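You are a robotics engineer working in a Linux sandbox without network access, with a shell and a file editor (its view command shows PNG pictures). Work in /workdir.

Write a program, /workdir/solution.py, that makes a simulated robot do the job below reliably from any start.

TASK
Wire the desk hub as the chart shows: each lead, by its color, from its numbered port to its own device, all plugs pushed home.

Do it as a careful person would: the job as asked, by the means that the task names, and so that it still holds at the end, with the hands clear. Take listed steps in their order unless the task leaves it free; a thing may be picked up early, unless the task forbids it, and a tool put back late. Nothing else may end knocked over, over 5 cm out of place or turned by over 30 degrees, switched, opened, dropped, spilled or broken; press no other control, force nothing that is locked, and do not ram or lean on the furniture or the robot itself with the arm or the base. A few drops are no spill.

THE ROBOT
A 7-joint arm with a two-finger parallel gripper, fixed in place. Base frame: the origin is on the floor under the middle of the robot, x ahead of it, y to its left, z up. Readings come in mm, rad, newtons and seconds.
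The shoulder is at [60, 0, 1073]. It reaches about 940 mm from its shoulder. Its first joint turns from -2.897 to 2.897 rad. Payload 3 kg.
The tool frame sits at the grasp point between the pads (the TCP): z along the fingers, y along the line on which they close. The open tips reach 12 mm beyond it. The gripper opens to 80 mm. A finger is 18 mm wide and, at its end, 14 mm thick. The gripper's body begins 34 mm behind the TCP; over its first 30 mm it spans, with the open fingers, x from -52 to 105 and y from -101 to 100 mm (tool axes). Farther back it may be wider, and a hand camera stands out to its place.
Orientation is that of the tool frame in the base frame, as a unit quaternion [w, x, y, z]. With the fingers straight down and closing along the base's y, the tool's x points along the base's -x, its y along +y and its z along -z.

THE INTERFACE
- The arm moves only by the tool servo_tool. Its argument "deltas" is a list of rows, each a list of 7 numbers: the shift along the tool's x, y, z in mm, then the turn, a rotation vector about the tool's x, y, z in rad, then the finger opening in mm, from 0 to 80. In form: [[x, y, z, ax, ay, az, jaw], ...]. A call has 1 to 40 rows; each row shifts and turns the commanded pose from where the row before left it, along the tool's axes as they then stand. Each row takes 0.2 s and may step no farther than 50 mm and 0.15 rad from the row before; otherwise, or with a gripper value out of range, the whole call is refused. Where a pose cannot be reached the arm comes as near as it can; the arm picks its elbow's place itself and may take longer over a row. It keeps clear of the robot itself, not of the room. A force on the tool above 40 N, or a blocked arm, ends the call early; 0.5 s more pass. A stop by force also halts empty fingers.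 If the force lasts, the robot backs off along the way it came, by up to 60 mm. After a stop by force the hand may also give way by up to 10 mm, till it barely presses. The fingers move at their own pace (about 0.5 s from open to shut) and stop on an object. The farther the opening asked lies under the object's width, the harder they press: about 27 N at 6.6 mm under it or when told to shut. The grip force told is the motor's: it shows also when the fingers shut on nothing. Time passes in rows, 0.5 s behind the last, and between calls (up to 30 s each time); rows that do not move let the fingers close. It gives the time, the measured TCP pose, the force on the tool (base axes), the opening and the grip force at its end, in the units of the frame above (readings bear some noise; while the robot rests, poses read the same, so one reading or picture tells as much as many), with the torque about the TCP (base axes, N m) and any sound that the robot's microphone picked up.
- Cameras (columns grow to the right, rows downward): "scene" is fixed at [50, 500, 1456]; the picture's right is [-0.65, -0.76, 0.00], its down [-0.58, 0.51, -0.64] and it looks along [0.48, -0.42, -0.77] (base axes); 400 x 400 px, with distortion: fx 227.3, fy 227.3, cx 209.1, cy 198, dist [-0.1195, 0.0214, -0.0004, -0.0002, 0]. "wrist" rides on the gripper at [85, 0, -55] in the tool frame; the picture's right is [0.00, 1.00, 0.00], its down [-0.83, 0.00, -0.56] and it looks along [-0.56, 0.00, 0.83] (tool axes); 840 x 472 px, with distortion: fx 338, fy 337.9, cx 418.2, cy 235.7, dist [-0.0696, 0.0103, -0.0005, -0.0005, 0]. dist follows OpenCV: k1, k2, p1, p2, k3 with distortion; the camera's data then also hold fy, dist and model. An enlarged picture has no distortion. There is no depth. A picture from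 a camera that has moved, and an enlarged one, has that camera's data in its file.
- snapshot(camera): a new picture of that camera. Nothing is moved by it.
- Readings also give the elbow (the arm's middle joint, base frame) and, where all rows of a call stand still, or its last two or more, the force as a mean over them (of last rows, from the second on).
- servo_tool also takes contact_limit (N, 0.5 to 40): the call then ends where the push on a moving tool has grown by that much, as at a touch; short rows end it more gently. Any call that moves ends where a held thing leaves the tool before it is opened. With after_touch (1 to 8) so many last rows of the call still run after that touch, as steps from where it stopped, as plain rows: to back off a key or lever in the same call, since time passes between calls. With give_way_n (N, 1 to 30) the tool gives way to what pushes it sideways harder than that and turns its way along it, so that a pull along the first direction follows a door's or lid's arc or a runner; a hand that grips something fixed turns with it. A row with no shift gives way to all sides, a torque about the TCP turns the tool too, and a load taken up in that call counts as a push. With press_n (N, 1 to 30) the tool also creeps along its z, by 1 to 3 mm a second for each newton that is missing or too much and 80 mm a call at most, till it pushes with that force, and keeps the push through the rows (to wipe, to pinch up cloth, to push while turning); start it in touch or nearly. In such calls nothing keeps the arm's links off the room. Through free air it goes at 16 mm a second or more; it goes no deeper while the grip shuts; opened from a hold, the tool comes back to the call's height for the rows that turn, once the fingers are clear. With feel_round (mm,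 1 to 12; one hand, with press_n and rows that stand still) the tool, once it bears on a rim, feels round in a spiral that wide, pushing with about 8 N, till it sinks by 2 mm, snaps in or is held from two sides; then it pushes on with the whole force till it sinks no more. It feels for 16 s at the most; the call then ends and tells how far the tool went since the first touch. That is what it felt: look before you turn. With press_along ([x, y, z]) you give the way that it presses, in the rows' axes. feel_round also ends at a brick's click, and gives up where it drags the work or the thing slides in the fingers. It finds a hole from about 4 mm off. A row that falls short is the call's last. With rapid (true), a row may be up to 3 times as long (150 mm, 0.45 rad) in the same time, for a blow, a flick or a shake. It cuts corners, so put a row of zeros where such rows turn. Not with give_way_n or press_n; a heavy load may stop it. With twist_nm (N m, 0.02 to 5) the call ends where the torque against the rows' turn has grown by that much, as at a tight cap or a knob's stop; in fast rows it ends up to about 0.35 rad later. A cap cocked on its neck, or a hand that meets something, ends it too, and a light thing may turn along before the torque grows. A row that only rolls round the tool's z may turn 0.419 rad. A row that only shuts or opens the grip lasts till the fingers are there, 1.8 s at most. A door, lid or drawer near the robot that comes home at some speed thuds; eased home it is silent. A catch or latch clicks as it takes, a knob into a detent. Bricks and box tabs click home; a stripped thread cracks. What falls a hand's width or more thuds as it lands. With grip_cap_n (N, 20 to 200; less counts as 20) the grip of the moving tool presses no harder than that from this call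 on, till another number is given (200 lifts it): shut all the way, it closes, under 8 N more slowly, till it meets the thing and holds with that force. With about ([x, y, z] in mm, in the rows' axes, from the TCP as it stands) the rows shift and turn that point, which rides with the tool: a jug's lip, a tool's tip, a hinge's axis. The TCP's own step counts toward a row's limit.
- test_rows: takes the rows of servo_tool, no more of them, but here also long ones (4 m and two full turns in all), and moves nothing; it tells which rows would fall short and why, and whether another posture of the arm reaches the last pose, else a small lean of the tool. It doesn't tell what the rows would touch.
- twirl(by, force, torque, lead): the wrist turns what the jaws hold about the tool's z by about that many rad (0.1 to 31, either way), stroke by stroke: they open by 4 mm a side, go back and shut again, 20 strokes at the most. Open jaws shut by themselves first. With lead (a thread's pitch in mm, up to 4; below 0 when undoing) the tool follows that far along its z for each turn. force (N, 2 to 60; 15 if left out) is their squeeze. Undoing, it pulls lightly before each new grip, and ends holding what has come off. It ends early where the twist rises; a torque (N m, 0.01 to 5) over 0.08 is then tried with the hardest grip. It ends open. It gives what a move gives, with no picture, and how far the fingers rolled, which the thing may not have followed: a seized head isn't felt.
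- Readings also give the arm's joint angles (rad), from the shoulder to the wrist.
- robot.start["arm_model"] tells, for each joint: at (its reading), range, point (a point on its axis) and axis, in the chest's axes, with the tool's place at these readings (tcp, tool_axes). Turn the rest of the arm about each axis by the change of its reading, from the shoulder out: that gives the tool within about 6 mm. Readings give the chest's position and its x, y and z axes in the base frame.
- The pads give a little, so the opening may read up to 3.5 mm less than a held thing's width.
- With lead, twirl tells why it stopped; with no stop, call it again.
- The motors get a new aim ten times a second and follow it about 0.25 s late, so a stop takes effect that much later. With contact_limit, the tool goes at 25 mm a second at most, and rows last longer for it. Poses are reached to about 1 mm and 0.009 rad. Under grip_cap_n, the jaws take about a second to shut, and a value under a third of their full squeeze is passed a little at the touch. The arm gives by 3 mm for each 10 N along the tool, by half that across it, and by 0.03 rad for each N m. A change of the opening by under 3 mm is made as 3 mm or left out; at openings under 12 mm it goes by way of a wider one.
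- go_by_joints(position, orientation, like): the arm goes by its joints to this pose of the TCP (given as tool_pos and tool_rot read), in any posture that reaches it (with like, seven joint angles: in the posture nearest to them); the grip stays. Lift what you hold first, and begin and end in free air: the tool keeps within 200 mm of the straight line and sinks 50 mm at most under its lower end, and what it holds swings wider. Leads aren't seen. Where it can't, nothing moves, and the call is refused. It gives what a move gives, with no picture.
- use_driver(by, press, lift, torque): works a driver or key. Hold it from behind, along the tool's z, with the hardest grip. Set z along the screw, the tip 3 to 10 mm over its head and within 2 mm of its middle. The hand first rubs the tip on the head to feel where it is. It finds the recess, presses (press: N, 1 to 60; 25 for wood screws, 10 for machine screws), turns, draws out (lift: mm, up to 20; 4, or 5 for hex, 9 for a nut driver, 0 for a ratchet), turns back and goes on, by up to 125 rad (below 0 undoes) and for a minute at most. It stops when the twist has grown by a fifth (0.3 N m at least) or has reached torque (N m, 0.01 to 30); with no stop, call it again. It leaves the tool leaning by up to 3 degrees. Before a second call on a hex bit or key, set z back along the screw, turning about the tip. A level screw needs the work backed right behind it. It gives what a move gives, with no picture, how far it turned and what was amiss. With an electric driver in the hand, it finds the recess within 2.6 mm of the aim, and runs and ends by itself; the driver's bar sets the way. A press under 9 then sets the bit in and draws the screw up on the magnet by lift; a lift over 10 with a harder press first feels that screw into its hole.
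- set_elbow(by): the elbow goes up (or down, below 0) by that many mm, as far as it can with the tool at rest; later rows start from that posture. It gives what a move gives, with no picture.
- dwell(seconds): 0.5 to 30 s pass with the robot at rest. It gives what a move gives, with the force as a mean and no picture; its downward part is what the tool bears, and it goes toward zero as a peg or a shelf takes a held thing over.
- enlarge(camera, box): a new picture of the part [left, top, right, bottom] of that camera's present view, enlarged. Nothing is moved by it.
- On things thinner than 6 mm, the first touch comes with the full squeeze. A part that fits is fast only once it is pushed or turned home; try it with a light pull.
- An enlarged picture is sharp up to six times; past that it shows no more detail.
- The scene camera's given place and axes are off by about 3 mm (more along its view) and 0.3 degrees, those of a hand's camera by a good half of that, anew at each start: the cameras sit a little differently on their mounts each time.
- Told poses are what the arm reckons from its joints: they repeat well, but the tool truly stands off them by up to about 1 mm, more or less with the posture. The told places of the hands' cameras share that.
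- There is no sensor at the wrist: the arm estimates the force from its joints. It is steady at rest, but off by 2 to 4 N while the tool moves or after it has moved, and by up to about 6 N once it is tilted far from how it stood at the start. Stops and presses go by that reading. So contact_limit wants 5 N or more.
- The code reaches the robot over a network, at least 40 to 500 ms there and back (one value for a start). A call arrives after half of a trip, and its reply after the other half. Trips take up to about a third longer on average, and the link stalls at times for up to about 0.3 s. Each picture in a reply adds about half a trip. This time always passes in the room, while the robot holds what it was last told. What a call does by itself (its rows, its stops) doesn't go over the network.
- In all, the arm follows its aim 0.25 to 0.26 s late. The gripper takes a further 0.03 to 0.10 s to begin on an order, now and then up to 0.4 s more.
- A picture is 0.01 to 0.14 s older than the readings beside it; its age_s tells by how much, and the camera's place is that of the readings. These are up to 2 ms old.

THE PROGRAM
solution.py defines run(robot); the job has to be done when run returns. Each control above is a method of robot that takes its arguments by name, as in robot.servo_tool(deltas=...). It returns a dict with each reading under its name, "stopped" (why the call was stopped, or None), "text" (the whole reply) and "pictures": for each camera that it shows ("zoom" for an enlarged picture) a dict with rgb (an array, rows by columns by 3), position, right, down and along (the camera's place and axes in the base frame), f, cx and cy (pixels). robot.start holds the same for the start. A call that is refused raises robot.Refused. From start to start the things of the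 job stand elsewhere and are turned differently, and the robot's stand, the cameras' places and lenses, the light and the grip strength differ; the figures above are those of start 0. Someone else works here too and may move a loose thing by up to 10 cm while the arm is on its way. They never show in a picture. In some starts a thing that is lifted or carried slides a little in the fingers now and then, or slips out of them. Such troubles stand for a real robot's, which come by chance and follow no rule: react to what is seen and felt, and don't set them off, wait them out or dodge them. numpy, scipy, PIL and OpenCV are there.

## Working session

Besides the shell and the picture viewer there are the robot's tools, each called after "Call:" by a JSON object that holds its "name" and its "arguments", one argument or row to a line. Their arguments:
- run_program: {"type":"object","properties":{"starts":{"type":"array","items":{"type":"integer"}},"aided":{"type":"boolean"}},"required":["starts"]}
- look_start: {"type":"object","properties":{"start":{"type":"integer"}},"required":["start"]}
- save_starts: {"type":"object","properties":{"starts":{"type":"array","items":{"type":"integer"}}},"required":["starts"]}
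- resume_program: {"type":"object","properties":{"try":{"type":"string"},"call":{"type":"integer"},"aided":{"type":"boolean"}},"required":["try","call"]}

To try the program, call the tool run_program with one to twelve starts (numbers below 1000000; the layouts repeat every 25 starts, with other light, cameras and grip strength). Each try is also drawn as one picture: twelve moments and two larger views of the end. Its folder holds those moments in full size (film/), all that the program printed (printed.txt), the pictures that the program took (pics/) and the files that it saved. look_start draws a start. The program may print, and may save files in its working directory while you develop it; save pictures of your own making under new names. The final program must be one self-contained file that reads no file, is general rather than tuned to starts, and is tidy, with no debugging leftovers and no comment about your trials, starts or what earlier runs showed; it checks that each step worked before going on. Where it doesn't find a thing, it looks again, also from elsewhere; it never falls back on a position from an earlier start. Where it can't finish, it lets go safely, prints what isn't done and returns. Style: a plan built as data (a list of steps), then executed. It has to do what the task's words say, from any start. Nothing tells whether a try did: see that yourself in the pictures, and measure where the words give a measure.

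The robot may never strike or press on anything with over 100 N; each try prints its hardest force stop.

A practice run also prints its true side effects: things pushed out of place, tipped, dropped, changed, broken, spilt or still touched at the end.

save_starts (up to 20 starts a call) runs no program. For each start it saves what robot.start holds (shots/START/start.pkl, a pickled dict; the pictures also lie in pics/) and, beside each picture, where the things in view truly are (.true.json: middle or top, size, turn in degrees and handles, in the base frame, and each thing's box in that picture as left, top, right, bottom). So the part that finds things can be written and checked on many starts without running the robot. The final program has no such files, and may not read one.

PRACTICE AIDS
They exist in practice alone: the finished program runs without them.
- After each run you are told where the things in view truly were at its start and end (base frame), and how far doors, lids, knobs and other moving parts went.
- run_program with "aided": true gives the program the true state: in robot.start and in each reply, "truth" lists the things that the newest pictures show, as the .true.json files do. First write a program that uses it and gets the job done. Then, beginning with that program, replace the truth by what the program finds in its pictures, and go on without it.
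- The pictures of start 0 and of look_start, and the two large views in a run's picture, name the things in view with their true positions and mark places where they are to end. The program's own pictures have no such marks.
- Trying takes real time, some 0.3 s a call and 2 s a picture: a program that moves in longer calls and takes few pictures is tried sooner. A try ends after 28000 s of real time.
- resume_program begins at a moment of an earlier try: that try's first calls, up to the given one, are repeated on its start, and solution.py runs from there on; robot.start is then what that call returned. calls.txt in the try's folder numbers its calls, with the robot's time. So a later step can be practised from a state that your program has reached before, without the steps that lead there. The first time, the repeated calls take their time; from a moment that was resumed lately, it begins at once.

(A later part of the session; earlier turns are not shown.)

```bash
cd /workdir && sed -n 850,1300p solution.py
```

```text
        along = (self.aim.R.T @ [1, 0, 0]).tolist()
        self._take(self.robot.servo_tool(deltas=[[0, 0, 0, 0, 0, 0, self.jaw]] * 5, press_n=force, press_along=along,
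                                         feel_round=4.5))

    def set_jaw(self, opening):
        self.jaw = float(opening)
        self.push(self.aim)

    def picture(self, box=None):
        """A base-frame view of the wrist camera, enlarged if a box is given."""
        if box is None:
            return View(self.robot.snapshot(camera="wrist")["pictures"]["wrist"])
        return View(self.robot.enlarge(camera="wrist", box=box)["pictures"]["zoom"])

    def look(self, box=None):
        return self.picture(box).moved(self.frame, self.mount)


# ---------------------------------------------------------------- choosing a grip


@dataclass(frozen=True)
class Hold:
    """Where the TCP is in a plug's axes: so far behind its front, so far above its axis, tilted by degrees.

    A shallow hold takes only the plug's upper half, so the fingertips stay above cords that lie beside it.
    """
    back: float
    above: float
    tilt: float
    yaw: float = 0.0
    shallow: bool = False

    @property
    def hand(self):
        return hand_pose([-self.back, 0, self.above], self.yaw, self.tilt)

    def dipped(self, dip):
        """The hold that this one comes to on a plug that lies nose down by an angle."""
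        x, _, z = np.array([-self.back, 0, self.above]) @ turn_about(1, dip)
        return replace(self, back=-x, above=z, tilt=self.tilt + np.degrees(dip))


def deepest(tilt):
    """The TCP's height with the fingertips just over the desk."""
    return 12 * np.cos(np.radians(tilt)) + 9 * abs(np.sin(np.radians(tilt))) + 0.9


def desk_hold(back, tilt, yaw=0.0, shallow=False):
    return Hold(back, deepest(tilt) - PLUG_HEIGHT / 2 + OVER_CORDS * shallow, tilt, yaw, shallow)


def on_desk(pose):
    return level_pose([*pose.p[:2], PLUG_HEIGHT / 2], pose.yaw)


def hand_points(opening):
    """Points all over the hand and between its fingers, in tool axes."""
    parts = [grid([-20, -10, 0, 10, 20], np.linspace(-101, 101, 21), [-34, -50, -66, -82]),
             grid([-52, -40, -27], [-17, 0, 17], [-45, -57, -70, -82]),
             grid([-44, 44], [-44, 0, 44], [-108, -135, -160]),
             grid([77, 95, 107], [-12, 12], [-48, -77])]
    for z, outer in ((12, 14), (2, 14), (-8, 15), (-16, 24), (-24, 34), (-32, 42)):
        parts.append(grid([-9, 0, 9], np.linspace(-1, 1, 9) * (opening / 2 + outer), [z]))
    return np.vstack([part.reshape(-1, 3) for part in parts])


def clearance(hand, opening, seated=()):
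    """The hand's least distance from the boxes and from the plugs that sit in these sockets."""
    x, y, z = hand.apply(hand_points(opening)).T
    gaps = [np.max([-x, np.abs(y - middle) - half, z - height], 0) for middle, half, height in BOXES]
    gaps += [np.max([-x - 45, np.abs(y - s.y) - s.plug_width / 2, z - SOCKET_Z - 6], 0) + 2 for s in seated]
    return np.min(gaps)


def has_access(arm, hand, opening, seated):
    """Whether the hand can come straight down to a pose."""
    return arm.reaches(hand) and all(clearance(hand.shifted(z=z), opening, seated) >= 4 for z in (0, 15, 30))


def crowding(hand, opening, clutter):
    """How much of the clutter the fingers would meet or come close to on their way down to a pose."""
    tips = level_pose(hand.apply([0, 0, 12]), hand.yaw)
    x, y, z = tips.inverse().apply(clutter).T
    lean = -z * (tips.R[:, 0] @ hand.R[:, 2])
    lengthwise = np.maximum(x - np.maximum(lean, 0), np.minimum(lean, 0) - x) - 9
    gaps = np.maximum(lengthwise, np.abs(y) - opening / 2 - np.interp(z, [20, 44], [FINGER_THICKNESS, 42]))
    return np.interp(gaps, [-1, 0, 5], [1, 0.3, 0]).sum() * MAP_CELL ** 2 / 10


def seat_pose(arm, socket, hold, margin=3.0):
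    """A plug's pose in a socket, or None where the hand can't put it there with this hold.

    A round plug is rolled about its axis where that brings it within reach.
    """
    for roll in range(0, 31, 2) if socket.size[0] == socket.size[1] else [0]:
        seat = Pose(socket.centre, turn_about(0, np.sign(socket.y) * np.radians(roll)))
        if arm.stretch(seat.shifted(x=margin) @ hold.hand) < MOST_STRETCH:
            fits = hold.tilt < 35 and clearance(level_pose(socket.centre) @ hold.hand, socket.plug_width) >= margin
            return seat if fits else None
    return None


def can_take(arm, plug_pose, socket, seated=()):
    """Whether a plug that lies free at this pose can be gripped so that it goes into its socket."""
    holds = (desk_hold(back, tilt) for back, tilt in product((20, 28), TILTS))
    return any(has_access(arm, plug_pose @ hold.hand, 24, seated) and seat_pose(arm, socket, hold) for hold in holds)


def grip_options(width, dip, shallow_cost):
    """Each hold and opening for a plug, with what it costs on a bare desk."""
    for back, tilt, degrees, gap in product((15, 17, 20, 23, 26, 28, 30), TILTS, (0, -12, 12, -26, 26), (6, 10, 14)):
        cost = max((back - 20) / 5, (20 - back) / 3) * (1 + abs(degrees) / 26) + abs(degrees) / 6 + (14 - gap) / 8
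        yaw = np.radians(degrees)
        opening = (width + 18 * abs(np.sin(yaw))) / np.cos(yaw) + gap
        yield cost + abs(tilt + np.degrees(dip) - 20) / 10, desk_hold(back, tilt, yaw), opening
        if back < 25:
            yield cost + shallow_cost + abs(tilt - 9) / 12, desk_hold(back, tilt, yaw, shallow=True), opening


def choose_grip(arm, plug_pose, options, clutter, bulky, seated, drawback):
    """The best option, given each hold's drawback for its purpose: hold, opening and crowding (endless if there is none)."""
    raised = clutter[clutter[:, 2] > 2 * OVER_CORDS]

    def crowd_of(hold, opening):
        hand = plug_pose @ hold.hand
        trapped = crowding(hand, opening - 2 * FINGER_THICKNESS, raised)
        if hold.shallow:
            return trapped + 0.1 * crowding(hand, opening, raised) + 2 * crowding(hand, opening, bulky)
        return 0.7 * trapped + crowding(hand, opening, clutter) + crowding(hand, opening, bulky)

    drawback = cache(drawback)
    grips = [(cost + drawback(replace(hold, yaw=0.0)), hold, opening, crowd_of(hold, opening))
             for cost, hold, opening in options]
    for cost, hold, opening, crowd in sorted(grips, key=lambda grip: grip[0] + 3 * grip[3]):
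        if cost < np.inf and has_access(arm, plug_pose @ hold.hand, opening, seated):
            return hold, opening, crowd
    return None, 0.0, np.inf


def is_covered(plug, hold, clutter):
    """Whether a cord lies over the plug in front of the fingers."""
    x, y, _ = plug.pose.inverse().apply(clutter).T
    return ((x > -hold.back) & (x < 10) & (np.abs(y) < plug.width / 2)).sum() > 3


# ---------------------------------------------------------------- freeing a plug


@dataclass(frozen=True)
class Pull:
    """A way to move a plug that can't well be gripped: where the hand takes its cord and lets go, and how the plug turns."""
    cost: float
    start: Pose
    opening: float
    end: Pose
    turn: float


def place_costs(desk, middles):
    """How ill a plug with its middle at these places, whichever way it points, could be taken."""
    x, y = np.moveaxis(middles, -1, 0)
    astray = np.max([x + 120, -250 - x, -320 - y, y - 400], 0)
    taut = np.maximum(desk.span(middles) - CORD_LENGTH + 20, 0)
    return np.maximum(48 - desk.room(middles), 0) ** 2 / 60 + np.maximum(astray, 0) / 3 + taut ** 2 / 200


def swung(middle, other_end):
    """The pose that a loose plug takes at a place: it turns away from the lead's other end as the cord gets tauter."""
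    away = (middle - other_end)[:2]
    bend = np.arccos(min(np.linalg.norm(away) / (CORD_LENGTH + 100), 1))
    yaw = np.sign(away[1]) * max(abs(heading(away)) - bend, 0)
    return pose_about(middle, np.clip(yaw, -1.5, 1.5))


def free_place(arm, desk, socket, hold, seated):
    """A good place near the hand to lay its plug down, or None."""
    middles = grid(np.arange(-230, -90, 10), np.arange(-320, 401, 10), [PLUG_HEIGHT / 2]).reshape(-1, 3)
    costs = place_costs(desk, middles[:, :2]) + np.linalg.norm(middles - arm.pose.p, axis=1) / 80
    best = middles[np.argsort(costs)[:80]]
    places = (swung(middle, desk.fellow.p) if desk.fellow else pose_about(middle, 0) for middle in best)
    return next((place for place in places
                 if has_access(arm, place @ hold.hand, 28, seated) and can_take(arm, place, socket, seated)), None)


def choose_stretch(arm, desk, socket, hold, seated):
    """Three poses of the held plug in line with its cord: as near as it is now, with the cord taut, and laid down."""
    anchor = cord_start(desk.fellow)
    away = cord_start(arm.pose @ hold.hand.inverse()) - anchor

    def in_line(yaw, span):
        return level_pose([*anchor + (span + BODY_LENGTH + RELIEF_LENGTH) * unit(yaw), PLUG_HEIGHT / 2], yaw)

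    def cost(option):
        yaw, span = option
        return place_costs(desk, middle_of(in_line(yaw, span))[:2]) + 3 * abs(yaw - heading(away)) - span / 30

    for yaw, span in sorted(product(np.radians(np.arange(-130, 131, 4)), CORD_LENGTH - np.arange(5, 150, 15)), key=cost)[:200]:
        poses = [in_line(yaw, length) for length in (min(np.linalg.norm(away), span), CORD_LENGTH + 40, span)]
        if all(has_access(arm, pose @ hold.hand, 28, seated) for pose in poses) and can_take(arm, poses[-1], socket, seated):
            return poses
    return None


def crossings(desk, starts, ends, margin):
    """For what length straight ways come within a margin of the other leads."""
    ways = starts + (ends - starts) * np.linspace(0, 1, 40)[:, None, None]
    seen = (ways > WORK_LOW).all(-1)
    return ((desk.room(ways) < margin) & seen).mean(0) * np.linalg.norm(ends - starts, axis=-1)


def hand_on_cord(place, yaw, tilt):
    return hand_pose([*place - 12 * np.sin(np.radians(tilt)) * unit(yaw), deepest(tilt)], yaw, tilt)


def pull_options(desk, cord, index, middle):
    """Where a cord, held at one of its places, may be drawn: the cost, the end of the way and the plug's turn.

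    The plug, with its middle at the given place, trails like a rod.
    """
    shifts = grid(*[np.arange(-232.5, 233, 15)] * 2).reshape(-1, 2)
    distances, ends, rod = np.linalg.norm(shifts, axis=1), cord[index] + shifts, middle - cord[index]
    length = np.linalg.norm(rod)
    skew = wrap(heading(rod) - heading(-shifts))
    turns = 2 * np.arctan(np.tan(skew / 2) * np.exp(-distances / length)) - skew
    middles = ends + length * unit(heading(rod) + turns)
    slack = CORD_LENGTH - index * CORD_STEP - desk.span(ends)
    costs = (place_costs(desk, middles) + distances / 40 + np.abs(skew) + np.maximum(60 - slack, 0) / 10
             + crossings(desk, cord[index], ends, 20) / 10 + crossings(desk, middle, middles, 6) / 15)
    possible = ((np.abs(skew) < 1.8) & (distances > 35) & (ends[:, 0] < -60) & (crossings(desk, cord[index], ends, 12) == 0)
                & ((slack > 25) | (desk.span(ends) < desk.span(cord[index]))))
    return [(costs[i], ends[i], turns[i]) for i in np.argsort(costs) if possible[i]][:25]


def cord_grips(arm, desk, cord, index, seated):
    """The best few ways to take a cord at one of its places: the cost, the hand's pose, the opening and the skew."""
    along, clutter = heading(cord[index - 2] - cord[index + 2]), desk.round_cord(cord[max(index - 7, 0):index + 8])
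    grips = []
    for skew, tilt, about_face in product(np.radians([0, -25, 25, -45, 45]), (0, 12, -12, 25), (0, np.pi)):
        hand, opening = hand_on_cord(cord[index], along + skew + about_face, tilt), CORD_OPENING + 18 * abs(np.tan(skew))
        if abs(hand.yaw) < 2.2:
            grips.append((5 * abs(skew) + abs(tilt) / 25 + 3 * crowding(hand, opening + 6, clutter), hand, opening, skew))
    grips.sort(key=lambda grip: grip[0])
    return list(islice((grip for grip in grips if has_access(arm, *grip[1:3], seated)), 6))


def choose_pull(arm, desk, plug_pose, cord, seated, tried, limit):
    """The best way to free a plug by pulling its cord; None if none costs less than the limit.

    The hand should end in line with the cord, but may stop short of that by a twist.
    """
    best = None
    for index in range(3, min(len(cord) - 2, 45), 2):
        base = index / 8 + 4 * sum(np.exp(-np.sum((old - cord[index]) ** 2) / 300) for old in tried)
        grips = cord_grips(arm, desk, cord, index, seated) if base < limit and desk.lies_flat(cord[index]) else []
        ways = pull_options(desk, cord, index, middle_of(plug_pose)[:2]) if grips and base + grips[0][0] < limit else []
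        for (way_cost, place, turn), (grip_cost, hand, opening, skew), share in product(ways, grips, (0, 0.4, 0.8)):
            twist = share * (turn - skew)
            cost, yaw = base + way_cost + grip_cost + 4 * abs(twist), hand.yaw + turn - skew - twist
            ends = (hand_on_cord(place, yaw, tilt) for tilt in (0, 14, -14, -25) if cost < limit and abs(yaw) < 2.2)
            end = next((end for end in ends if has_access(arm, end, CORD_OPENING, seated)), None)
            if end:
                limit, best = cost, Pull(cost, hand, opening, end, turn)
    return best


# ---------------------------------------------------------------- the plan


@dataclass(frozen=True)
class Connect:
    """Push a lead's plug home in a socket."""
    color: str
    socket: Socket

    def __str__(self):
        return f"{self.color} lead into {self.socket.name}"

    @property
    def plug(self):
        return self.color, self.socket.end


@dataclass(frozen=True)
class SetAside:
    """Move the plug of a later step from where it lies to a place where no cord will get in its way."""
    step: Connect
    lies: Pose
    place: Pose


def future_cord(sockets):
    """The places over which a lead will run once it joins two sockets."""
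    t, (a, b) = np.linspace(0, 1, 60)[:, None], (cord_start(level_pose(s.centre)) for s in sockets)
    arcs = [a + (b - a) * t * (0.6 + 0.4 * t * (3 - 2 * t)) - 4 * t * (1 - t) * [depth, 0] for depth in range(20, 200, 10)]
    arc = min(arcs, key=lambda arc: abs(np.linalg.norm(np.diff(arc, axis=0), axis=1).sum() - CORD_LENGTH))
    return np.vstack([np.linspace(a * [0, 1], a, 8, endpoint=False), arc, np.linspace(b, b * [0, 1], 8)[1:]])


def leg_of(plug_pose):
    """The places under a plug and its cord, were that to run straight back."""
    return plug_pose.p[:2] - np.linspace(0, LEG_LENGTH, 22)[:, None] * unit(plug_pose.yaw)


def lead_steps(color, sockets, plugs):
    """A lead's two connections, in the order that carries no plug across its fellow."""
    right, left = sorted(sockets, key=lambda socket: socket.y)
    ys = [plug.pose.p[1] for plug in plugs.values() if plug.color == color] or [0]
    leftward = left.y + right.y > 2 * np.mean(ys)
    return [Connect(color, socket) for socket in ((left, right) if leftward else (right, left))]


class Waiting:
    """The places where a step's plug may wait for its turn, and their costs; the first is the one where it lies.

    By its turn the lead's other end may be in a socket. A leg is the plug with its cord, up to the bend in the middle.
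    """

    def __init__(self, arm, step, pose, corner, bend, other_socket, move_cost):
        def will_do(place):
            poses = [place, swung(middle_of(place), other_socket.centre).shifted(x=28)] if other_socket else [place]
            return all(can_take(arm, taken, step.socket) for taken in poses)

        middles = grid(np.arange(-225, -50, 15), pose.p[1] + np.arange(-120, 121, 20), [PLUG_HEIGHT / 2]).reshape(-1, 3)
        middles = middles[(middles[:, 1] > -335) & (np.linalg.norm(middles - middle_of(pose), axis=1) > 25)]
        self.step, self.gap = step, 54 if other_socket else 42
        self.places = [pose, *filter(will_do, (pose_about(middle, np.clip(pose.yaw, -0.3, 0.3)) for middle in middles))]
        self.middles = np.array([middle_of(place)[:2] for place in self.places])
        self.lefts = np.array([place.R[:2, 1] for place in self.places])
        corners = np.tile(corner, (len(self.places), 1))
        self.legs = np.hstack([np.linspace(self.middles, corners, 22, False, axis=1), np.linspace(corners, bend, 4, axis=1)])
        moves = np.linalg.norm(self.middles - self.middles[0], axis=1)
        self.costs = move_cost + moves / 100 + np.maximum(-195 - self.middles[:, 0], 0) / 20
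        self.costs[0] = 0 if will_do(pose) else 8

    def shun(self, other):
        """Add to the cost of the places that lie beyond another lead's leg, unless this one crosses it already."""
        ways = np.linspace(self.middles[0], self.middles, 20, axis=1)
        if cdist(self.legs[0], other.legs[0]).min() > 6:
            self.costs += 6 * (np.linalg.norm(ways[:, 4:, None] - other.legs[0], axis=-1).min((1, 2)) < 7)

    @cache
    def under(self, sockets):
        """What each place costs if a cord joins these sockets before the plug is taken."""
        return np.maximum(self.gap - cdist(self.middles, future_cord(sockets)).min(1), 0) ** 2 / 40

    @cache
    def beside(self, other, choice, later):
        """What each place costs beside one of another lead's; where their legs cross, the earlier drags the later along."""
        gaps = np.linalg.norm(self.legs[:, :, None] - other.legs[choice], axis=-1)
        from_later, from_earlier = (gaps.min(2), gaps.min(1))[::1 if later else -1]
        touches = np.maximum(1 - from_later / 16, 0) * (4 + 14 * np.exp(-np.linspace(0, LEG_LENGTH, 26) / 90))
        return touches.max(1) + (np.maximum(34 - from_earlier[:, 0], 0) ** 2 + np.maximum(30 - from_later[:, 0], 0) ** 2) / 40

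    @cache
    def with_fellow(self, other):
        """What each pair of places costs for a lead's two plugs, which should stay side by side."""
        between = other.middles - self.middles[:, None]
        gaps = np.array([(between * self.lefts[:, None]).sum(-1), (between * other.lefts).sum(-1)])
        gap = (np.sign(gaps[0, 0, 0]) * gaps).min(0)
        return np.maximum(50 - gap, 0) ** 2 / 30 + np.maximum(np.linalg.norm(between, axis=-1) - 110, 0) / 15


def arrange(order, wiring, leads):
    """Where the plugs had best wait if the leads are connected in this order: the cost, the order and each plug's choice."""
    choices = {plug: 0 for pair in leads.values() for plug in pair}

    def costs(turn, neighbors):
        pair = leads[order[turn]]
        first, second = (plug.costs + sum(plug.under(wiring[color]) for color in order[:turn])
                         + sum(plug.beside(other, choices[other], i < turn) for i in neighbors for other in leads[order[i]])
                         for plug in pair)
        return first[:, None] + second + pair[0].with_fellow(pair[1])

    turns = range(len(order))
    for turn in 3 * [*reversed(turns)]:
        table = costs(turn, set(turns) - {turn})
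        choices.update(zip(leads[order[turn]], np.unravel_index(table.argmin(), table.shape)))
    return sum(costs(turn, range(turn))[tuple(map(choices.get, leads[order[turn]]))] for turn in turns), order, choices


def make_plan(arm, wiring, plugs, first_seen, move_cost):
    """The steps of the job: plugs are set aside so that each lies free at its turn, then lead after lead is connected.

    The middle of each cord is taken to be where it was when the plugs were first seen.
    """
    steps = {color: lead_steps(color, sockets, plugs) for color, sockets in wiring.items()}
    leads = {}
    for color, pair in steps.items():
        if all(step.plug in plugs for step in pair):
            origins = [on_desk(first_seen.get(step.plug, plugs[step.plug]).pose) for step in pair]
            corners = [pose.apply([20 - LEG_LENGTH, 0, 0])[:2] for pose in origins]
            bend = np.mean([pose.apply([-LEG_LENGTH, 0, 0])[:2] for pose in origins], 0)
            leads[color] = [Waiting(arm, step, on_desk(plugs[step.plug].pose), corner, bend, socket, move_cost)
                            for step, corner, socket in zip(pair, corners, (None, pair[0].socket))]
    for a, b in permutations(leads.values(), 2):
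        for plug, other in product(a, b):
            plug.shun(other)
    _, order, choices = min((arrange(order, wiring, leads) for order in permutations(leads)), key=lambda result: result[0])
    legs, plan = {plug: plug.legs[0] for plug in choices}, []

    def room(plug):
        return min(50, *(cdist(plug.legs[choices[plug], :8], legs[other]).min() for other in legs if other is not plug))

    moves = [plug for color in reversed(order) for plug in leads[color] if choices[plug]]
    while moves:
        plug = max(moves, key=room)
        moves.remove(plug)
        legs[plug] = plug.legs[choices[plug]]
        plan.append(SetAside(plug.step, plug.places[0], plug.places[choices[plug]]))
    return plan + [step for color in (*order, *steps.keys() - order) for step in steps[color]]


# ---------------------------------------------------------------- the job


class Postponed(Exception):
    """A step has to wait until others have changed how the leads lie."""


def attempt(action, step, times):
    """Try a step up to so many times; True once it has worked."""
    try:
        return any(action(step) for _ in range(times))
    except Postponed:
        return False


class Job:
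    def __init__(self, robot):
        self.arm = Arm(robot)
        self.plugs = {}  # Each loose plug, by color and end, as it was last seen.
        self.pushed = set()  # Steps whose plug has been at its socket.
        self.seated = set()  # Those of them that are done.
        self.failures = Counter()  # Per step, how many rounds of attempts have come to nothing.
        self.setbacks = Counter()  # Per step, how often its plug was too hard to get at.
        self.pulled = defaultdict(list)  # Per step, the places where its cord was taken to free the plug.
        self.pops_checked = 0

    @property
    def filled(self):
        return [step.socket for step in self.seated]

    @property
    def unlatched(self):
        """How many of the plugs in their sockets have not been heard to latch."""
        return max(len(self.seated) - self.arm.sounds["snap"] + self.arm.sounds["pop"], 0)

    # Getting to know the desk.

    def find_rig(self):
```

```bash
cd /workdir && sed -n 1300,1756p solution.py
```

```text
    def find_rig(self):
        """Look around until two views agree on the hub's place, then measure it; True once the arm works in rig axes."""
        self.arm.leave_mast()
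        start = heading(self.arm.pose.p - SHOULDER)
        stations = [(start + np.copysign(1, start) * turn, 400) for turn in np.radians([20, -25, 50, -60, -95, -130, 90])]
        view, sightings = View(self.arm.robot.start["pictures"]["wrist"]), []
        while True:
            contrast, rough = spot_hub(view)
            if contrast > 0.06:
                if any(np.less(apart(rough, earlier), (15, 0.1)).all() for earlier in sightings):
                    if self.measure_rig(rough):
                        return True
                elif contrast > 0.1 and len(sightings) < 8:
                    facing = heading(rough.p - SHOULDER)
                    stations[:0] = [(facing + 0.15, 430), (facing - 0.15, 370)]
                sightings.append(rough)
            if not stations:
                return False
            view = self.look_around(*stations.pop(0))

    def look_around(self, azimuth, radius):
        """A base-frame view from high up, which the hand reaches along an arc round the robot."""
        arm, azimuth = self.arm, np.clip(azimuth, -2.3, 1.8)
        arm.frame = STILL
        start = heading(arm.pose.p - SHOULDER)
        for passing in np.linspace(start, azimuth, int(abs(azimuth - start) / 0.6) + 2)[1:]:
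            arm.travel(hand_round_base(passing, radius, 1063, 10))
        return arm.picture()

    def measure_rig(self, rough):
        arm = self.arm
        arm.frame = rough
        stations = [(-150, 0, 240, 0, 20), (-110, 230, 140, 0, 20), (-110, 110, 140, -35, 20), (-110, 0, 140, 0, 20),
                    (-110, -110, 140, 35, 20), (-110, -230, 140, 0, 20)]
        views = []
        for x, y, z, yaw, tilt in stations:
            arm.travel(hand_pose([x, y, z], np.radians(yaw), tilt))
            views.append(arm.picture())
        shift, darkness = search_rig([view.moved(rough) for view in views[1::2]])
        if darkness < 0.25:
            return False
        arm.frame = rough @ shift
        for _ in range(2):
            arm.frame, arm.mount, seen = fit_rig(views, arm.frame, arm.mount)
        return len(seen) >= 10

    def read_wiring(self):
        for x, y, z, tilt in ((-190, 0, 330, 40), (-130, 50, 330, 42), (-130, -50, 300, 45), (-220, 0, 360, 35)):
            self.arm.travel(hand_pose([x, y, z], 0, tilt))
            wiring = read_chart(self.arm.look())
            if wiring:
                return wiring
        return None

    def look_from(self, x, y, z, target_x):
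        """A view of the desk with the camera at about this place, moved into the arm's range if need be."""
        arm = self.arm
        outward = np.r_[(arm.frame.R.T @ (arm.frame.apply([x, y, z]) - SHOULDER))[:2], 0]
        ways = (outward / np.linalg.norm(outward), np.array([0, 1, 0]))
        for shift, way in product(sorted(range(-300, 200, 10), key=abs), ways):
            place = [x, y, z] + shift * way
            tilt = np.clip(np.degrees(np.arctan2(target_x - place[0], z)) - 24, -15, 25)
            station = hand_pose(place, 0, tilt) @ level_pose(-CAMERA_PLACE)
            station = station.shifted(z=max(0, 155 - station.p[2]) if station.p[0] > -70 else 0)
            if station.apply([[0, 0, 0], [0, 0, -WRIST_BACK]])[:, 0].max() < 15 and arm.reaches(station, 15):
                arm.travel(station)
                break
        return arm.look()

    def sweep(self, rows, lanes):
        """Views of the desk from high up, row by row."""
        if self.arm.jaw < 70:
            self.arm.set_jaw(80)
        lanes = sorted(lanes, reverse=bool(self.arm.pose.p[1] > np.mean(lanes)))
        return [LeadView(self.look_from(x, y, 285, x + 100), self.filled)
                for i, x in enumerate(rows) for y in lanes[::(-1) ** i]]

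    def survey(self, rows):
        """Look over the whole desk and note where the loose plugs are; returns the views."""
        looks = self.sweep(rows, np.linspace(-320, 380, 6))
        for color in COLORS:
            self.note_plugs(looks, color, WORK_LOW, WORK_HIGH)
        return looks

    def note_plugs(self, looks, color, low, high):
        """Find a lead's loose plugs, tell them apart by width and former place, and return them."""
        loose = [(color, end) for end in PLUG_WIDTHS if all(step.plug != (color, end) for step in self.seated)]
        plugs = loose and find_plugs(looks, color, [PLUG_WIDTHS[end] for _, end in loose], low, high)[:len(loose)]
        if not plugs:
            return {}

        def doubt(plug, key):
            moved = np.linalg.norm(plug.pose.p - self.plugs[key].pose.p) if key in self.plugs else np.inf
            return abs(plug.width - PLUG_WIDTHS[key[1]]) + min(moved / 15, 1.5)

        pairs = zip(*linear_sum_assignment([[doubt(plug, key) for key in loose] for plug in plugs]))
        found = {loose[j]: plugs[i] for i, j in pairs}
        self.plugs.update(found)
        return found

    def expect(self, step, pose):
        """Note where a step's plug should lie after it was moved."""
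        self.plugs[step.plug] = Plug(step.color, on_desk(pose), step.socket.plug_width, 0.0)

    def locate(self, step):
        """Look closely at a step's plug, or search the desk for it; returns it, or None, and the last views."""
        survey = None
        for _ in range(5):
            if step.plug not in self.plugs:
                if survey:
                    break
                survey = self.survey((-150, -320))
                continue
            x, y, _ = place = middle_of(self.plugs[step.plug].pose)
            side = 90 if self.arm.pose.p[1] > y else -90
            looks = [LeadView(self.look_from(x + dx, y + dy, 205, x - 5), self.filled)
                     for dx, dy in ((-115, side), (-30, 0), (-115, -side))]
            plug = self.note_plugs(looks, step.color, *desk_round(place, 180)).get(step.plug)
            if not plug:
                del self.plugs[step.plug]
            elif np.linalg.norm(middle_of(plug.pose) - place) < 45:
                return plug, looks
        return None, survey or looks

    def other_end(self, step):
        """The pose of the other plug of a step's lead, or None if it isn't known."""
        poses = [level_pose(done.socket.centre) for done in self.seated if done.color == step.color]
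        poses += [plug.pose for key, plug in self.plugs.items() if key[0] == step.color and key != step.plug]
        return poses[0] if poses else None

    def check_seats(self):
        """Look at the plugs that were put in; strike off those that are gone and push home those that came loose."""
        self.pops_checked = self.arm.sounds["pop"]
        lanes = np.linspace(-255, 255, 4)[::-1 if self.arm.pose.p[1] > 0 else 1]
        gaps = {}
        for lane in lanes:
            steps = [step for step in self.pushed if min(lanes, key=lambda y: abs(y - step.socket.y + 1)) == lane]
            if steps:
                look = LeadView(self.look_from(-55, lane, 225, -30))
                gaps.update({step: stand_out(look, step.color, step.socket) for step in steps})
        present = {step for step, gap in gaps.items() if gap is not None}
        for step in self.seated - present:
            self.expect(step, level_pose([-40, step.socket.y, 0]))
        self.seated = present
        for step in sorted(present, key=gaps.get, reverse=True)[:3]:
            if gaps[step] > (1.5 if self.unlatched else 7):
                self.reseat(step, min(gaps[step], 8))

    # The steps.

    def set_aside(self, aside):
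        """One attempt at moving a plug to its waiting place; a plug that has shifted is left to the next plan."""
        step, place = aside.step, aside.place
        plug, looks = self.locate(step)
        if not plug or np.linalg.norm(middle_of(plug.pose) - middle_of(aside.lies)) > 25:
            raise Postponed
        taken = self.take(step, plug, looks,
                          lambda hold: 0 if has_access(self.arm, place @ hold.hand, 28, self.filled) else np.inf)
        if taken:
            self.lay_down(step, taken[0], place, ASIDE_Z)
        return bool(taken)

    def connect(self, step):
        """One attempt at a connection: take the plug and push it home, or else bring it to a better place."""
        plug, looks = self.locate(step)
        taken = self.take(step, plug, looks, lambda hold: 0 if seat_pose(self.arm, step.socket, hold.dipped(plug.dip)) else 6)
        if not taken:
            return False
        hold, place = taken
        if not self.plug_in(step, hold.dipped(plug.dip)):
            desk = DeskMap(looks, step.color, plug, self.other_end(step))
            self.lay_down(step, hold, free_place(self.arm, desk, step.socket, hold, self.filled) or place, CARRY_Z)
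            return False
        self.seated.add(step)
        del self.plugs[step.plug]
        self.let_go(step.socket.plug_width + 5)
        return True

    # Getting at a plug.

    def take(self, step, plug, looks, drawback):
        """Grip a plug; returns the hold and the plug's pose, or None with the hand clear."""
        arm, width = self.arm, step.socket.plug_width
        if not plug:
            self.free_plug(step, None, looks, np.inf)
            return None
        place, middle = on_desk(plug.pose), middle_of(plug.pose)
        clutter, bulky = DeskMap(looks, step.color, plug, None, *desk_round(middle, 110)).round_plug()
        options = grip_options(width, plug.dip, shallow_cost=-2 if self.setbacks[step] == 1 else 3)
        hold, opening, crowd = choose_grip(arm, place, options, clutter, bulky, self.filled, drawback)
        if crowd + 1.5 * self.setbacks[step] > 3 + 2 * len(self.pulled[step]):
            looks = looks + self.sweep([-320], middle[1] + np.array([-140, 0, 140]))
            if self.free_plug(step, plug, looks, crowd):
                return None
        if crowd > (40 if self.failures[step] or self.setbacks[step] > 1 else 10):
            self.setbacks[step] += 1
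            if self.has_loose_neighbor(plug):
                raise Postponed
            return None
        if self.hover(place @ hold.hand, opening) and self.is_still_there(plug) and self.grasp(place @ hold.hand):
            x, _, z = place.inverse().apply(arm.pose.p)
            hold = replace(hold, back=-x, above=z, yaw=0.0)
            if self.holds(width):
                self.setbacks[step] = 0
                if is_covered(plug, hold, clutter):
                    place = place @ level_pose([-32, 0, 0])
                    arm.push(arm.aim.shifted(*place.R @ [-32, 0, 1.5]), step=8, contact_limit=TUG)
                return hold, place
            if 9 < arm.width < width + 3.5 and self.setbacks[step]:
                self.straighten(step, hold, DeskMap(looks, step.color, plug, self.other_end(step)))
                return None
        self.setbacks[step] += 1
        self.let_go(opening, warily=True)
        return None

    def has_loose_neighbor(self, plug):
        """Whether a lead that is yet to be taken away lies close to a plug."""
        return any(cdist(leg_of(other.pose), [middle_of(plug.pose)[:2]]).min() < 35
                   for other in self.plugs.values() if other.color != plug.color)

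    def straighten(self, step, hold, desk):
        """Draw the cord of a plug that lay on its edge taut, which takes out the kink that rolled it, and lay it down."""
        arm, anchored = self.arm, any(done.color == step.color for done in self.seated)
        poses = desk.fellow and (anchored or self.failures[step]) and choose_stretch(arm, desk, step.socket, hold, self.filled)
        if not poses:
            self.setbacks[step] += 1
            self.let_go(arm.width + 8, warily=True)
            raise Postponed
        near, taut, place = poses
        if self.carry(arm.aim.shifted(z=15), near.shifted(z=15) @ hold.hand):
            arm.push(taut.shifted(z=15) @ hold.hand, step=2, contact_limit=5.5)
        stretched = on_desk(arm.pose @ hold.hand.inverse()) @ level_pose([-25, 0, 0])
        self.setbacks[step] = 0
        self.lay_down(step, hold, min(place, stretched, key=lambda pose: desk.span(pose.p[:2])), ASIDE_Z)

    def free_plug(self, step, plug, looks, crowd):
        """Pull a crowded plug by its cord to where it can be taken; False if no way is worth it.

        A plug that is hidden is traced from the lead's other end.
        """
        desk = DeskMap(looks, step.color, plug, self.other_end(step))
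        if not plug and not desk.fellow:
            return False
        pose, cord = (plug.pose, desk.trace(plug.pose)) if plug else desk.trace_back()
        worth = min(2 + 1.5 * crowd, 18) + (6 if crowd < 40 else 16) * self.setbacks[step]
        pull = choose_pull(self.arm, desk, pose, cord, self.filled, self.pulled[step], worth)
        if not pull:
            self.setbacks[step] += not plug
            return False
        self.setbacks[step] = 0
        self.pulled[step].append(pull.start.apply([0, 0, 12])[:2])
        self.expect(step, self.draw_cord(pull) @ pose)
        return True

    def draw_cord(self, pull):
        """Take a cord and draw it along; returns the motion that its plug is likely to have made."""
        arm, motion = self.arm, STILL
        if self.hover(pull.start, pull.opening) and self.grasp(pull.start) and 0.8 < arm.width < 7:
            arm.push(pull.start.shifted(z=8), pull.end.shifted(z=8), step=5, contact_limit=0.8 * TUG)
            motion = level_pose(on_desk(arm.pose).p, pull.start.yaw + pull.turn) @ on_desk(pull.start).inverse()
            arm.push(arm.aim.shifted(z=-5), contact_limit=6)
        self.let_go(CORD_OPENING, warily=True)
        return motion

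    def hover(self, hand, opening):
        self.arm.travel(hand.shifted(z=130))
        self.arm.jaw = opening
        return self.arm.move(hand.shifted(z=65))

    def is_still_there(self, plug):
        top = plug.pose.apply(grid(np.linspace(-BODY_LENGTH + 4, -4, 6), [-3, 0, 3], [5]))
        look = LeadView(self.arm.look())
        mask, weight, _ = look.view.sample(top, look.evidence(plug.color)).T
        return (weight * (1 - mask)).mean() < 0.4

    def grasp(self, hand):
        """Lower the fingers to a pose on the desk and shut them; False if they didn't get there."""
        arm = self.arm
        if not arm.move(hand.shifted(z=16), step=15, within=1.2):
            return False
        arm.push(hand, step=2, contact_limit=6)
        lacking = arm.pose.p[2] - hand.p[2]
        if lacking > 2.8:
            return False
        if arm.reading["stopped"]:
            arm.push(hand.shifted(z=max(lacking, 0) + 0.6))
        arm.set_jaw(0)
        return True

    def holds(self, width):
        return abs(self.arm.width + PAD_GIVE - width) < 1.25

    def lay_down(self, step, hold, place, height):
        """Carry the held plug to a place, with the TCP at this height, and let it go there."""
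        arm, hand = self.arm, place @ hold.hand
        if arm.width > 1:
            self.carry(arm.aim.shifted(z=height - arm.aim.p[2]), hand.shifted(z=height - hand.p[2]))
            arm.push(arm.aim.shifted(z=hand.p[2] + 0.5 - arm.aim.p[2]), step=4, contact_limit=6)
        self.expect(step, arm.pose @ hold.hand.inverse())
        self.let_go(max(arm.width + 8, 14))

    def let_go(self, opening, warily=False):
        """Open the fingers and draw the hand up and away from the faces; warily where a cord may have caught on them."""
        arm, limit = self.arm, {"contact_limit": 20} if warily else {}
        arm.set_jaw(max(opening, arm.width))
        up = arm.aim.shifted(x=-8 if arm.aim.p[2] > SOCKET_Z else 0, z=30)
        arm.move(up, step=10, **limit)
        arm.move(Pose(np.array([min(up.p[0] - 20, -70), up.p[1], 150]), up.R), **limit)
        arm.set_jaw(80)

    # Putting a plug in.

    def carry(self, *poses):
        """Take the held plug along a path; False if it slips out or its cord holds it back."""
        arm = self.arm
        for pose in poses:
            for _ in range(3):
                start = arm.aim
                if arm.move(pose, step=20, contact_limit=TUG):
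                    break
                if arm.width < 9:
                    return False
                if np.linalg.norm(arm.force) > 0.8 * TUG:
                    arm.push(between(arm.aim, start, min(1, 30 / (apart(arm.aim, start)[0] + 1))), step=10)
            else:
                return False
        return True

    def lies_under(self, step):
        """Whether a connected cord runs over the cord behind a step's plug."""
        cords = [future_cord((a.socket, b.socket)) for a, b in permutations(self.seated, 2) if a.color == b.color]
        return any(cdist(leg_of(self.plugs[step.plug].pose)[:16], cord).min() < 10 for cord in cords)

    def way_over(self, step, start, goal):
        """The hand's poses between two places; high, as far as the cords allow, where other plugs wait below."""
        fellow, way = self.other_end(step) or start, [start]
        ys = start.p[1], goal.p[1], fellow.p[1]
        below = any(min(ys) - 20 < plug.pose.p[1] < max(ys) + 20 and plug.color != step.color for plug in self.plugs.values())
        if below and not self.lies_under(step):
            for pose in (between(start, goal, share) for share in (0.25, 0.5, 0.75, 1)):
                span = np.linalg.norm(pose.p[:2] - cord_start(fellow))
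                height = np.sqrt(np.clip((CORD_LENGTH - 40) ** 2 - span ** 2, CARRY_Z ** 2, HIGH_Z ** 2))
                way.append(pose.shifted(z=height - CARRY_Z))
        return [start] + [pose for pose in way[1:] if self.arm.reaches(pose)] + [goal]

    def plug_in(self, step, hold):
        """Carry the held plug to its socket and push it home; True once it has snapped in."""
        arm, socket = self.arm, step.socket
        seat = seat_pose(arm, socket, hold, 1.0)
        if not seat:
            return False
        raised = Pose(np.array([min(arm.aim.p[0], -85), arm.aim.p[1], CARRY_Z]), arm.aim.R)
        before = seat.shifted(x=-65) @ hold.hand
        way = self.way_over(step, raised, before.shifted(z=CARRY_Z - before.p[2]))
        if not self.carry(arm.aim.shifted(z=14), *way, seat.shifted(x=-33, z=22) @ hold.hand):
            return False
        for attempt in range(3):
            if not (self.carry(seat.shifted(x=-33, z=-7) @ hold.hand) and self.holds(socket.plug_width)):
                break
            home = self.line_up(step, seat, hold)
            if not home:
                break
            arm.move(home.shifted(x=-socket.tip - 4), step=8, within=0.7)
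            self.pushed.add(step)
            if self.push_home(home, feel=attempt > 0):
                return True
            arm.push(arm.aim.shifted(x=-25), step=4)
        if arm.width > 1:
            arm.move(arm.aim.shifted(x=-30, z=20), step=12, contact_limit=TUG)
        return False

    def line_up(self, step, seat, hold):
        """The hand's pose with the plug home, from a close-up of plug and socket; None if the plug is held askew."""
        arm, socket = self.arm, step.socket
        view, expected = arm.look(HAND_BOX), arm.pose @ hold.hand.inverse()
        held, middle = fit_held_plug(view, step.color, socket, expected), sight_socket(view, socket, 3.0)
        if not held:
            return None
        slip = expected.inverse() @ held
        home = Pose(seat.p if middle is None else (seat.p + 2 * middle) / 3, seat.R) @ held.inverse() @ arm.pose
        straight = abs(slip.p[0]) < 8 and abs(slip.p[2]) < 6.5 and apart(slip, STILL)[1] < np.radians(15)
        return home if straight and clearance(home, socket.plug_width) > -1 else None

    def push_home(self, home, feel):
        """Push the held plug straight in, after feeling for the socket if so told; True once it snaps."""
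        arm, snaps, rest = self.arm, self.arm.sounds["snap"], self.arm.force[0]
        if feel:
            arm.feel_round(10)
        for depth in (6, 11):
            push = max(rest - arm.force[0], 0)
            if push < 27:
                arm.push(Pose(np.r_[home.p[0] + depth, arm.aim.p[1:]], home.R), step=2, contact_limit=32 - push)
            if arm.sounds["snap"] > snaps:
                break
        if arm.force[0] < -7:
            arm.push(arm.aim.shifted(x=0.17 * (arm.force[0] + 5)))
        return arm.sounds["snap"] > snaps

    def reseat(self, step, gap):
        """Take a plug that stands out of its socket and push it home."""
        arm, hold = self.arm, Hold(26, 8, 29)
        opening = step.socket.plug_width + (5 if step.socket in PORTS else 18)
        home = (seat_pose(arm, step.socket, hold) or level_pose(step.socket.centre)) @ hold.hand
        arm.travel(home.shifted(x=-45, z=110))
        arm.jaw = opening
        if arm.move(home.shifted(x=-gap - 5, z=35)) and arm.move(home.shifted(x=-gap), step=4, contact_limit=6):
            arm.set_jaw(0)
            if self.holds(step.socket.plug_width):
                self.push_home(home, feel=False)
        self.let_go(opening)

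    def prepare(self, wiring):
        """Plan, set plugs aside and look again, until no move is worth it any more; returns the plan that remains."""
        first_seen = None
        for move_cost in MOVE_COSTS:
            self.survey([-255])
            first_seen = first_seen or dict(self.plugs)
            plan = make_plan(self.arm, wiring, self.plugs, first_seen, move_cost)
            asides = [step for step in plan if isinstance(step, SetAside)]
            if not asides:
                break
            for aside in asides:
                attempt(self.set_aside, aside, 2)
            self.setbacks.clear()
        return [step for step in plan if isinstance(step, Connect)]

    def execute(self, plan):
        """Make the planned connections, coming back to those that failed or came undone; returns those still open."""
        waiting = plan
        for _ in range(3 * len(plan)):
            step = min(waiting, key=self.failures.__getitem__)
            done = attempt(self.connect, step, 5)
            self.failures[step] += not done
            popped, astray = self.arm.sounds["pop"] > self.pops_checked, step in self.pushed - self.seated
            if popped or astray or len(self.seated) == len(plan):
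                self.check_seats()
            waiting = [step for step in plan if step not in self.seated]
            if all(self.failures[step] >= 5 for step in waiting):
                break
        return waiting


def run(robot):
    job = Job(robot)
    wiring = job.find_rig() and job.read_wiring()
    if not wiring:
        print("Not done: the hub or its chart was not found; no lead is plugged in.")
        return
    plan = job.prepare(wiring)
    missing = job.execute(plan)
    job.look_from(-230, 0, 330, -60)
    if missing:
        print("Not done: " + "; ".join(map(str, missing)))
    elif job.unlatched:
        print(f"Not done: all plugs are in their sockets, but {job.unlatched} did not click home.")
    else:
        print("All six leads are plugged in.")
```

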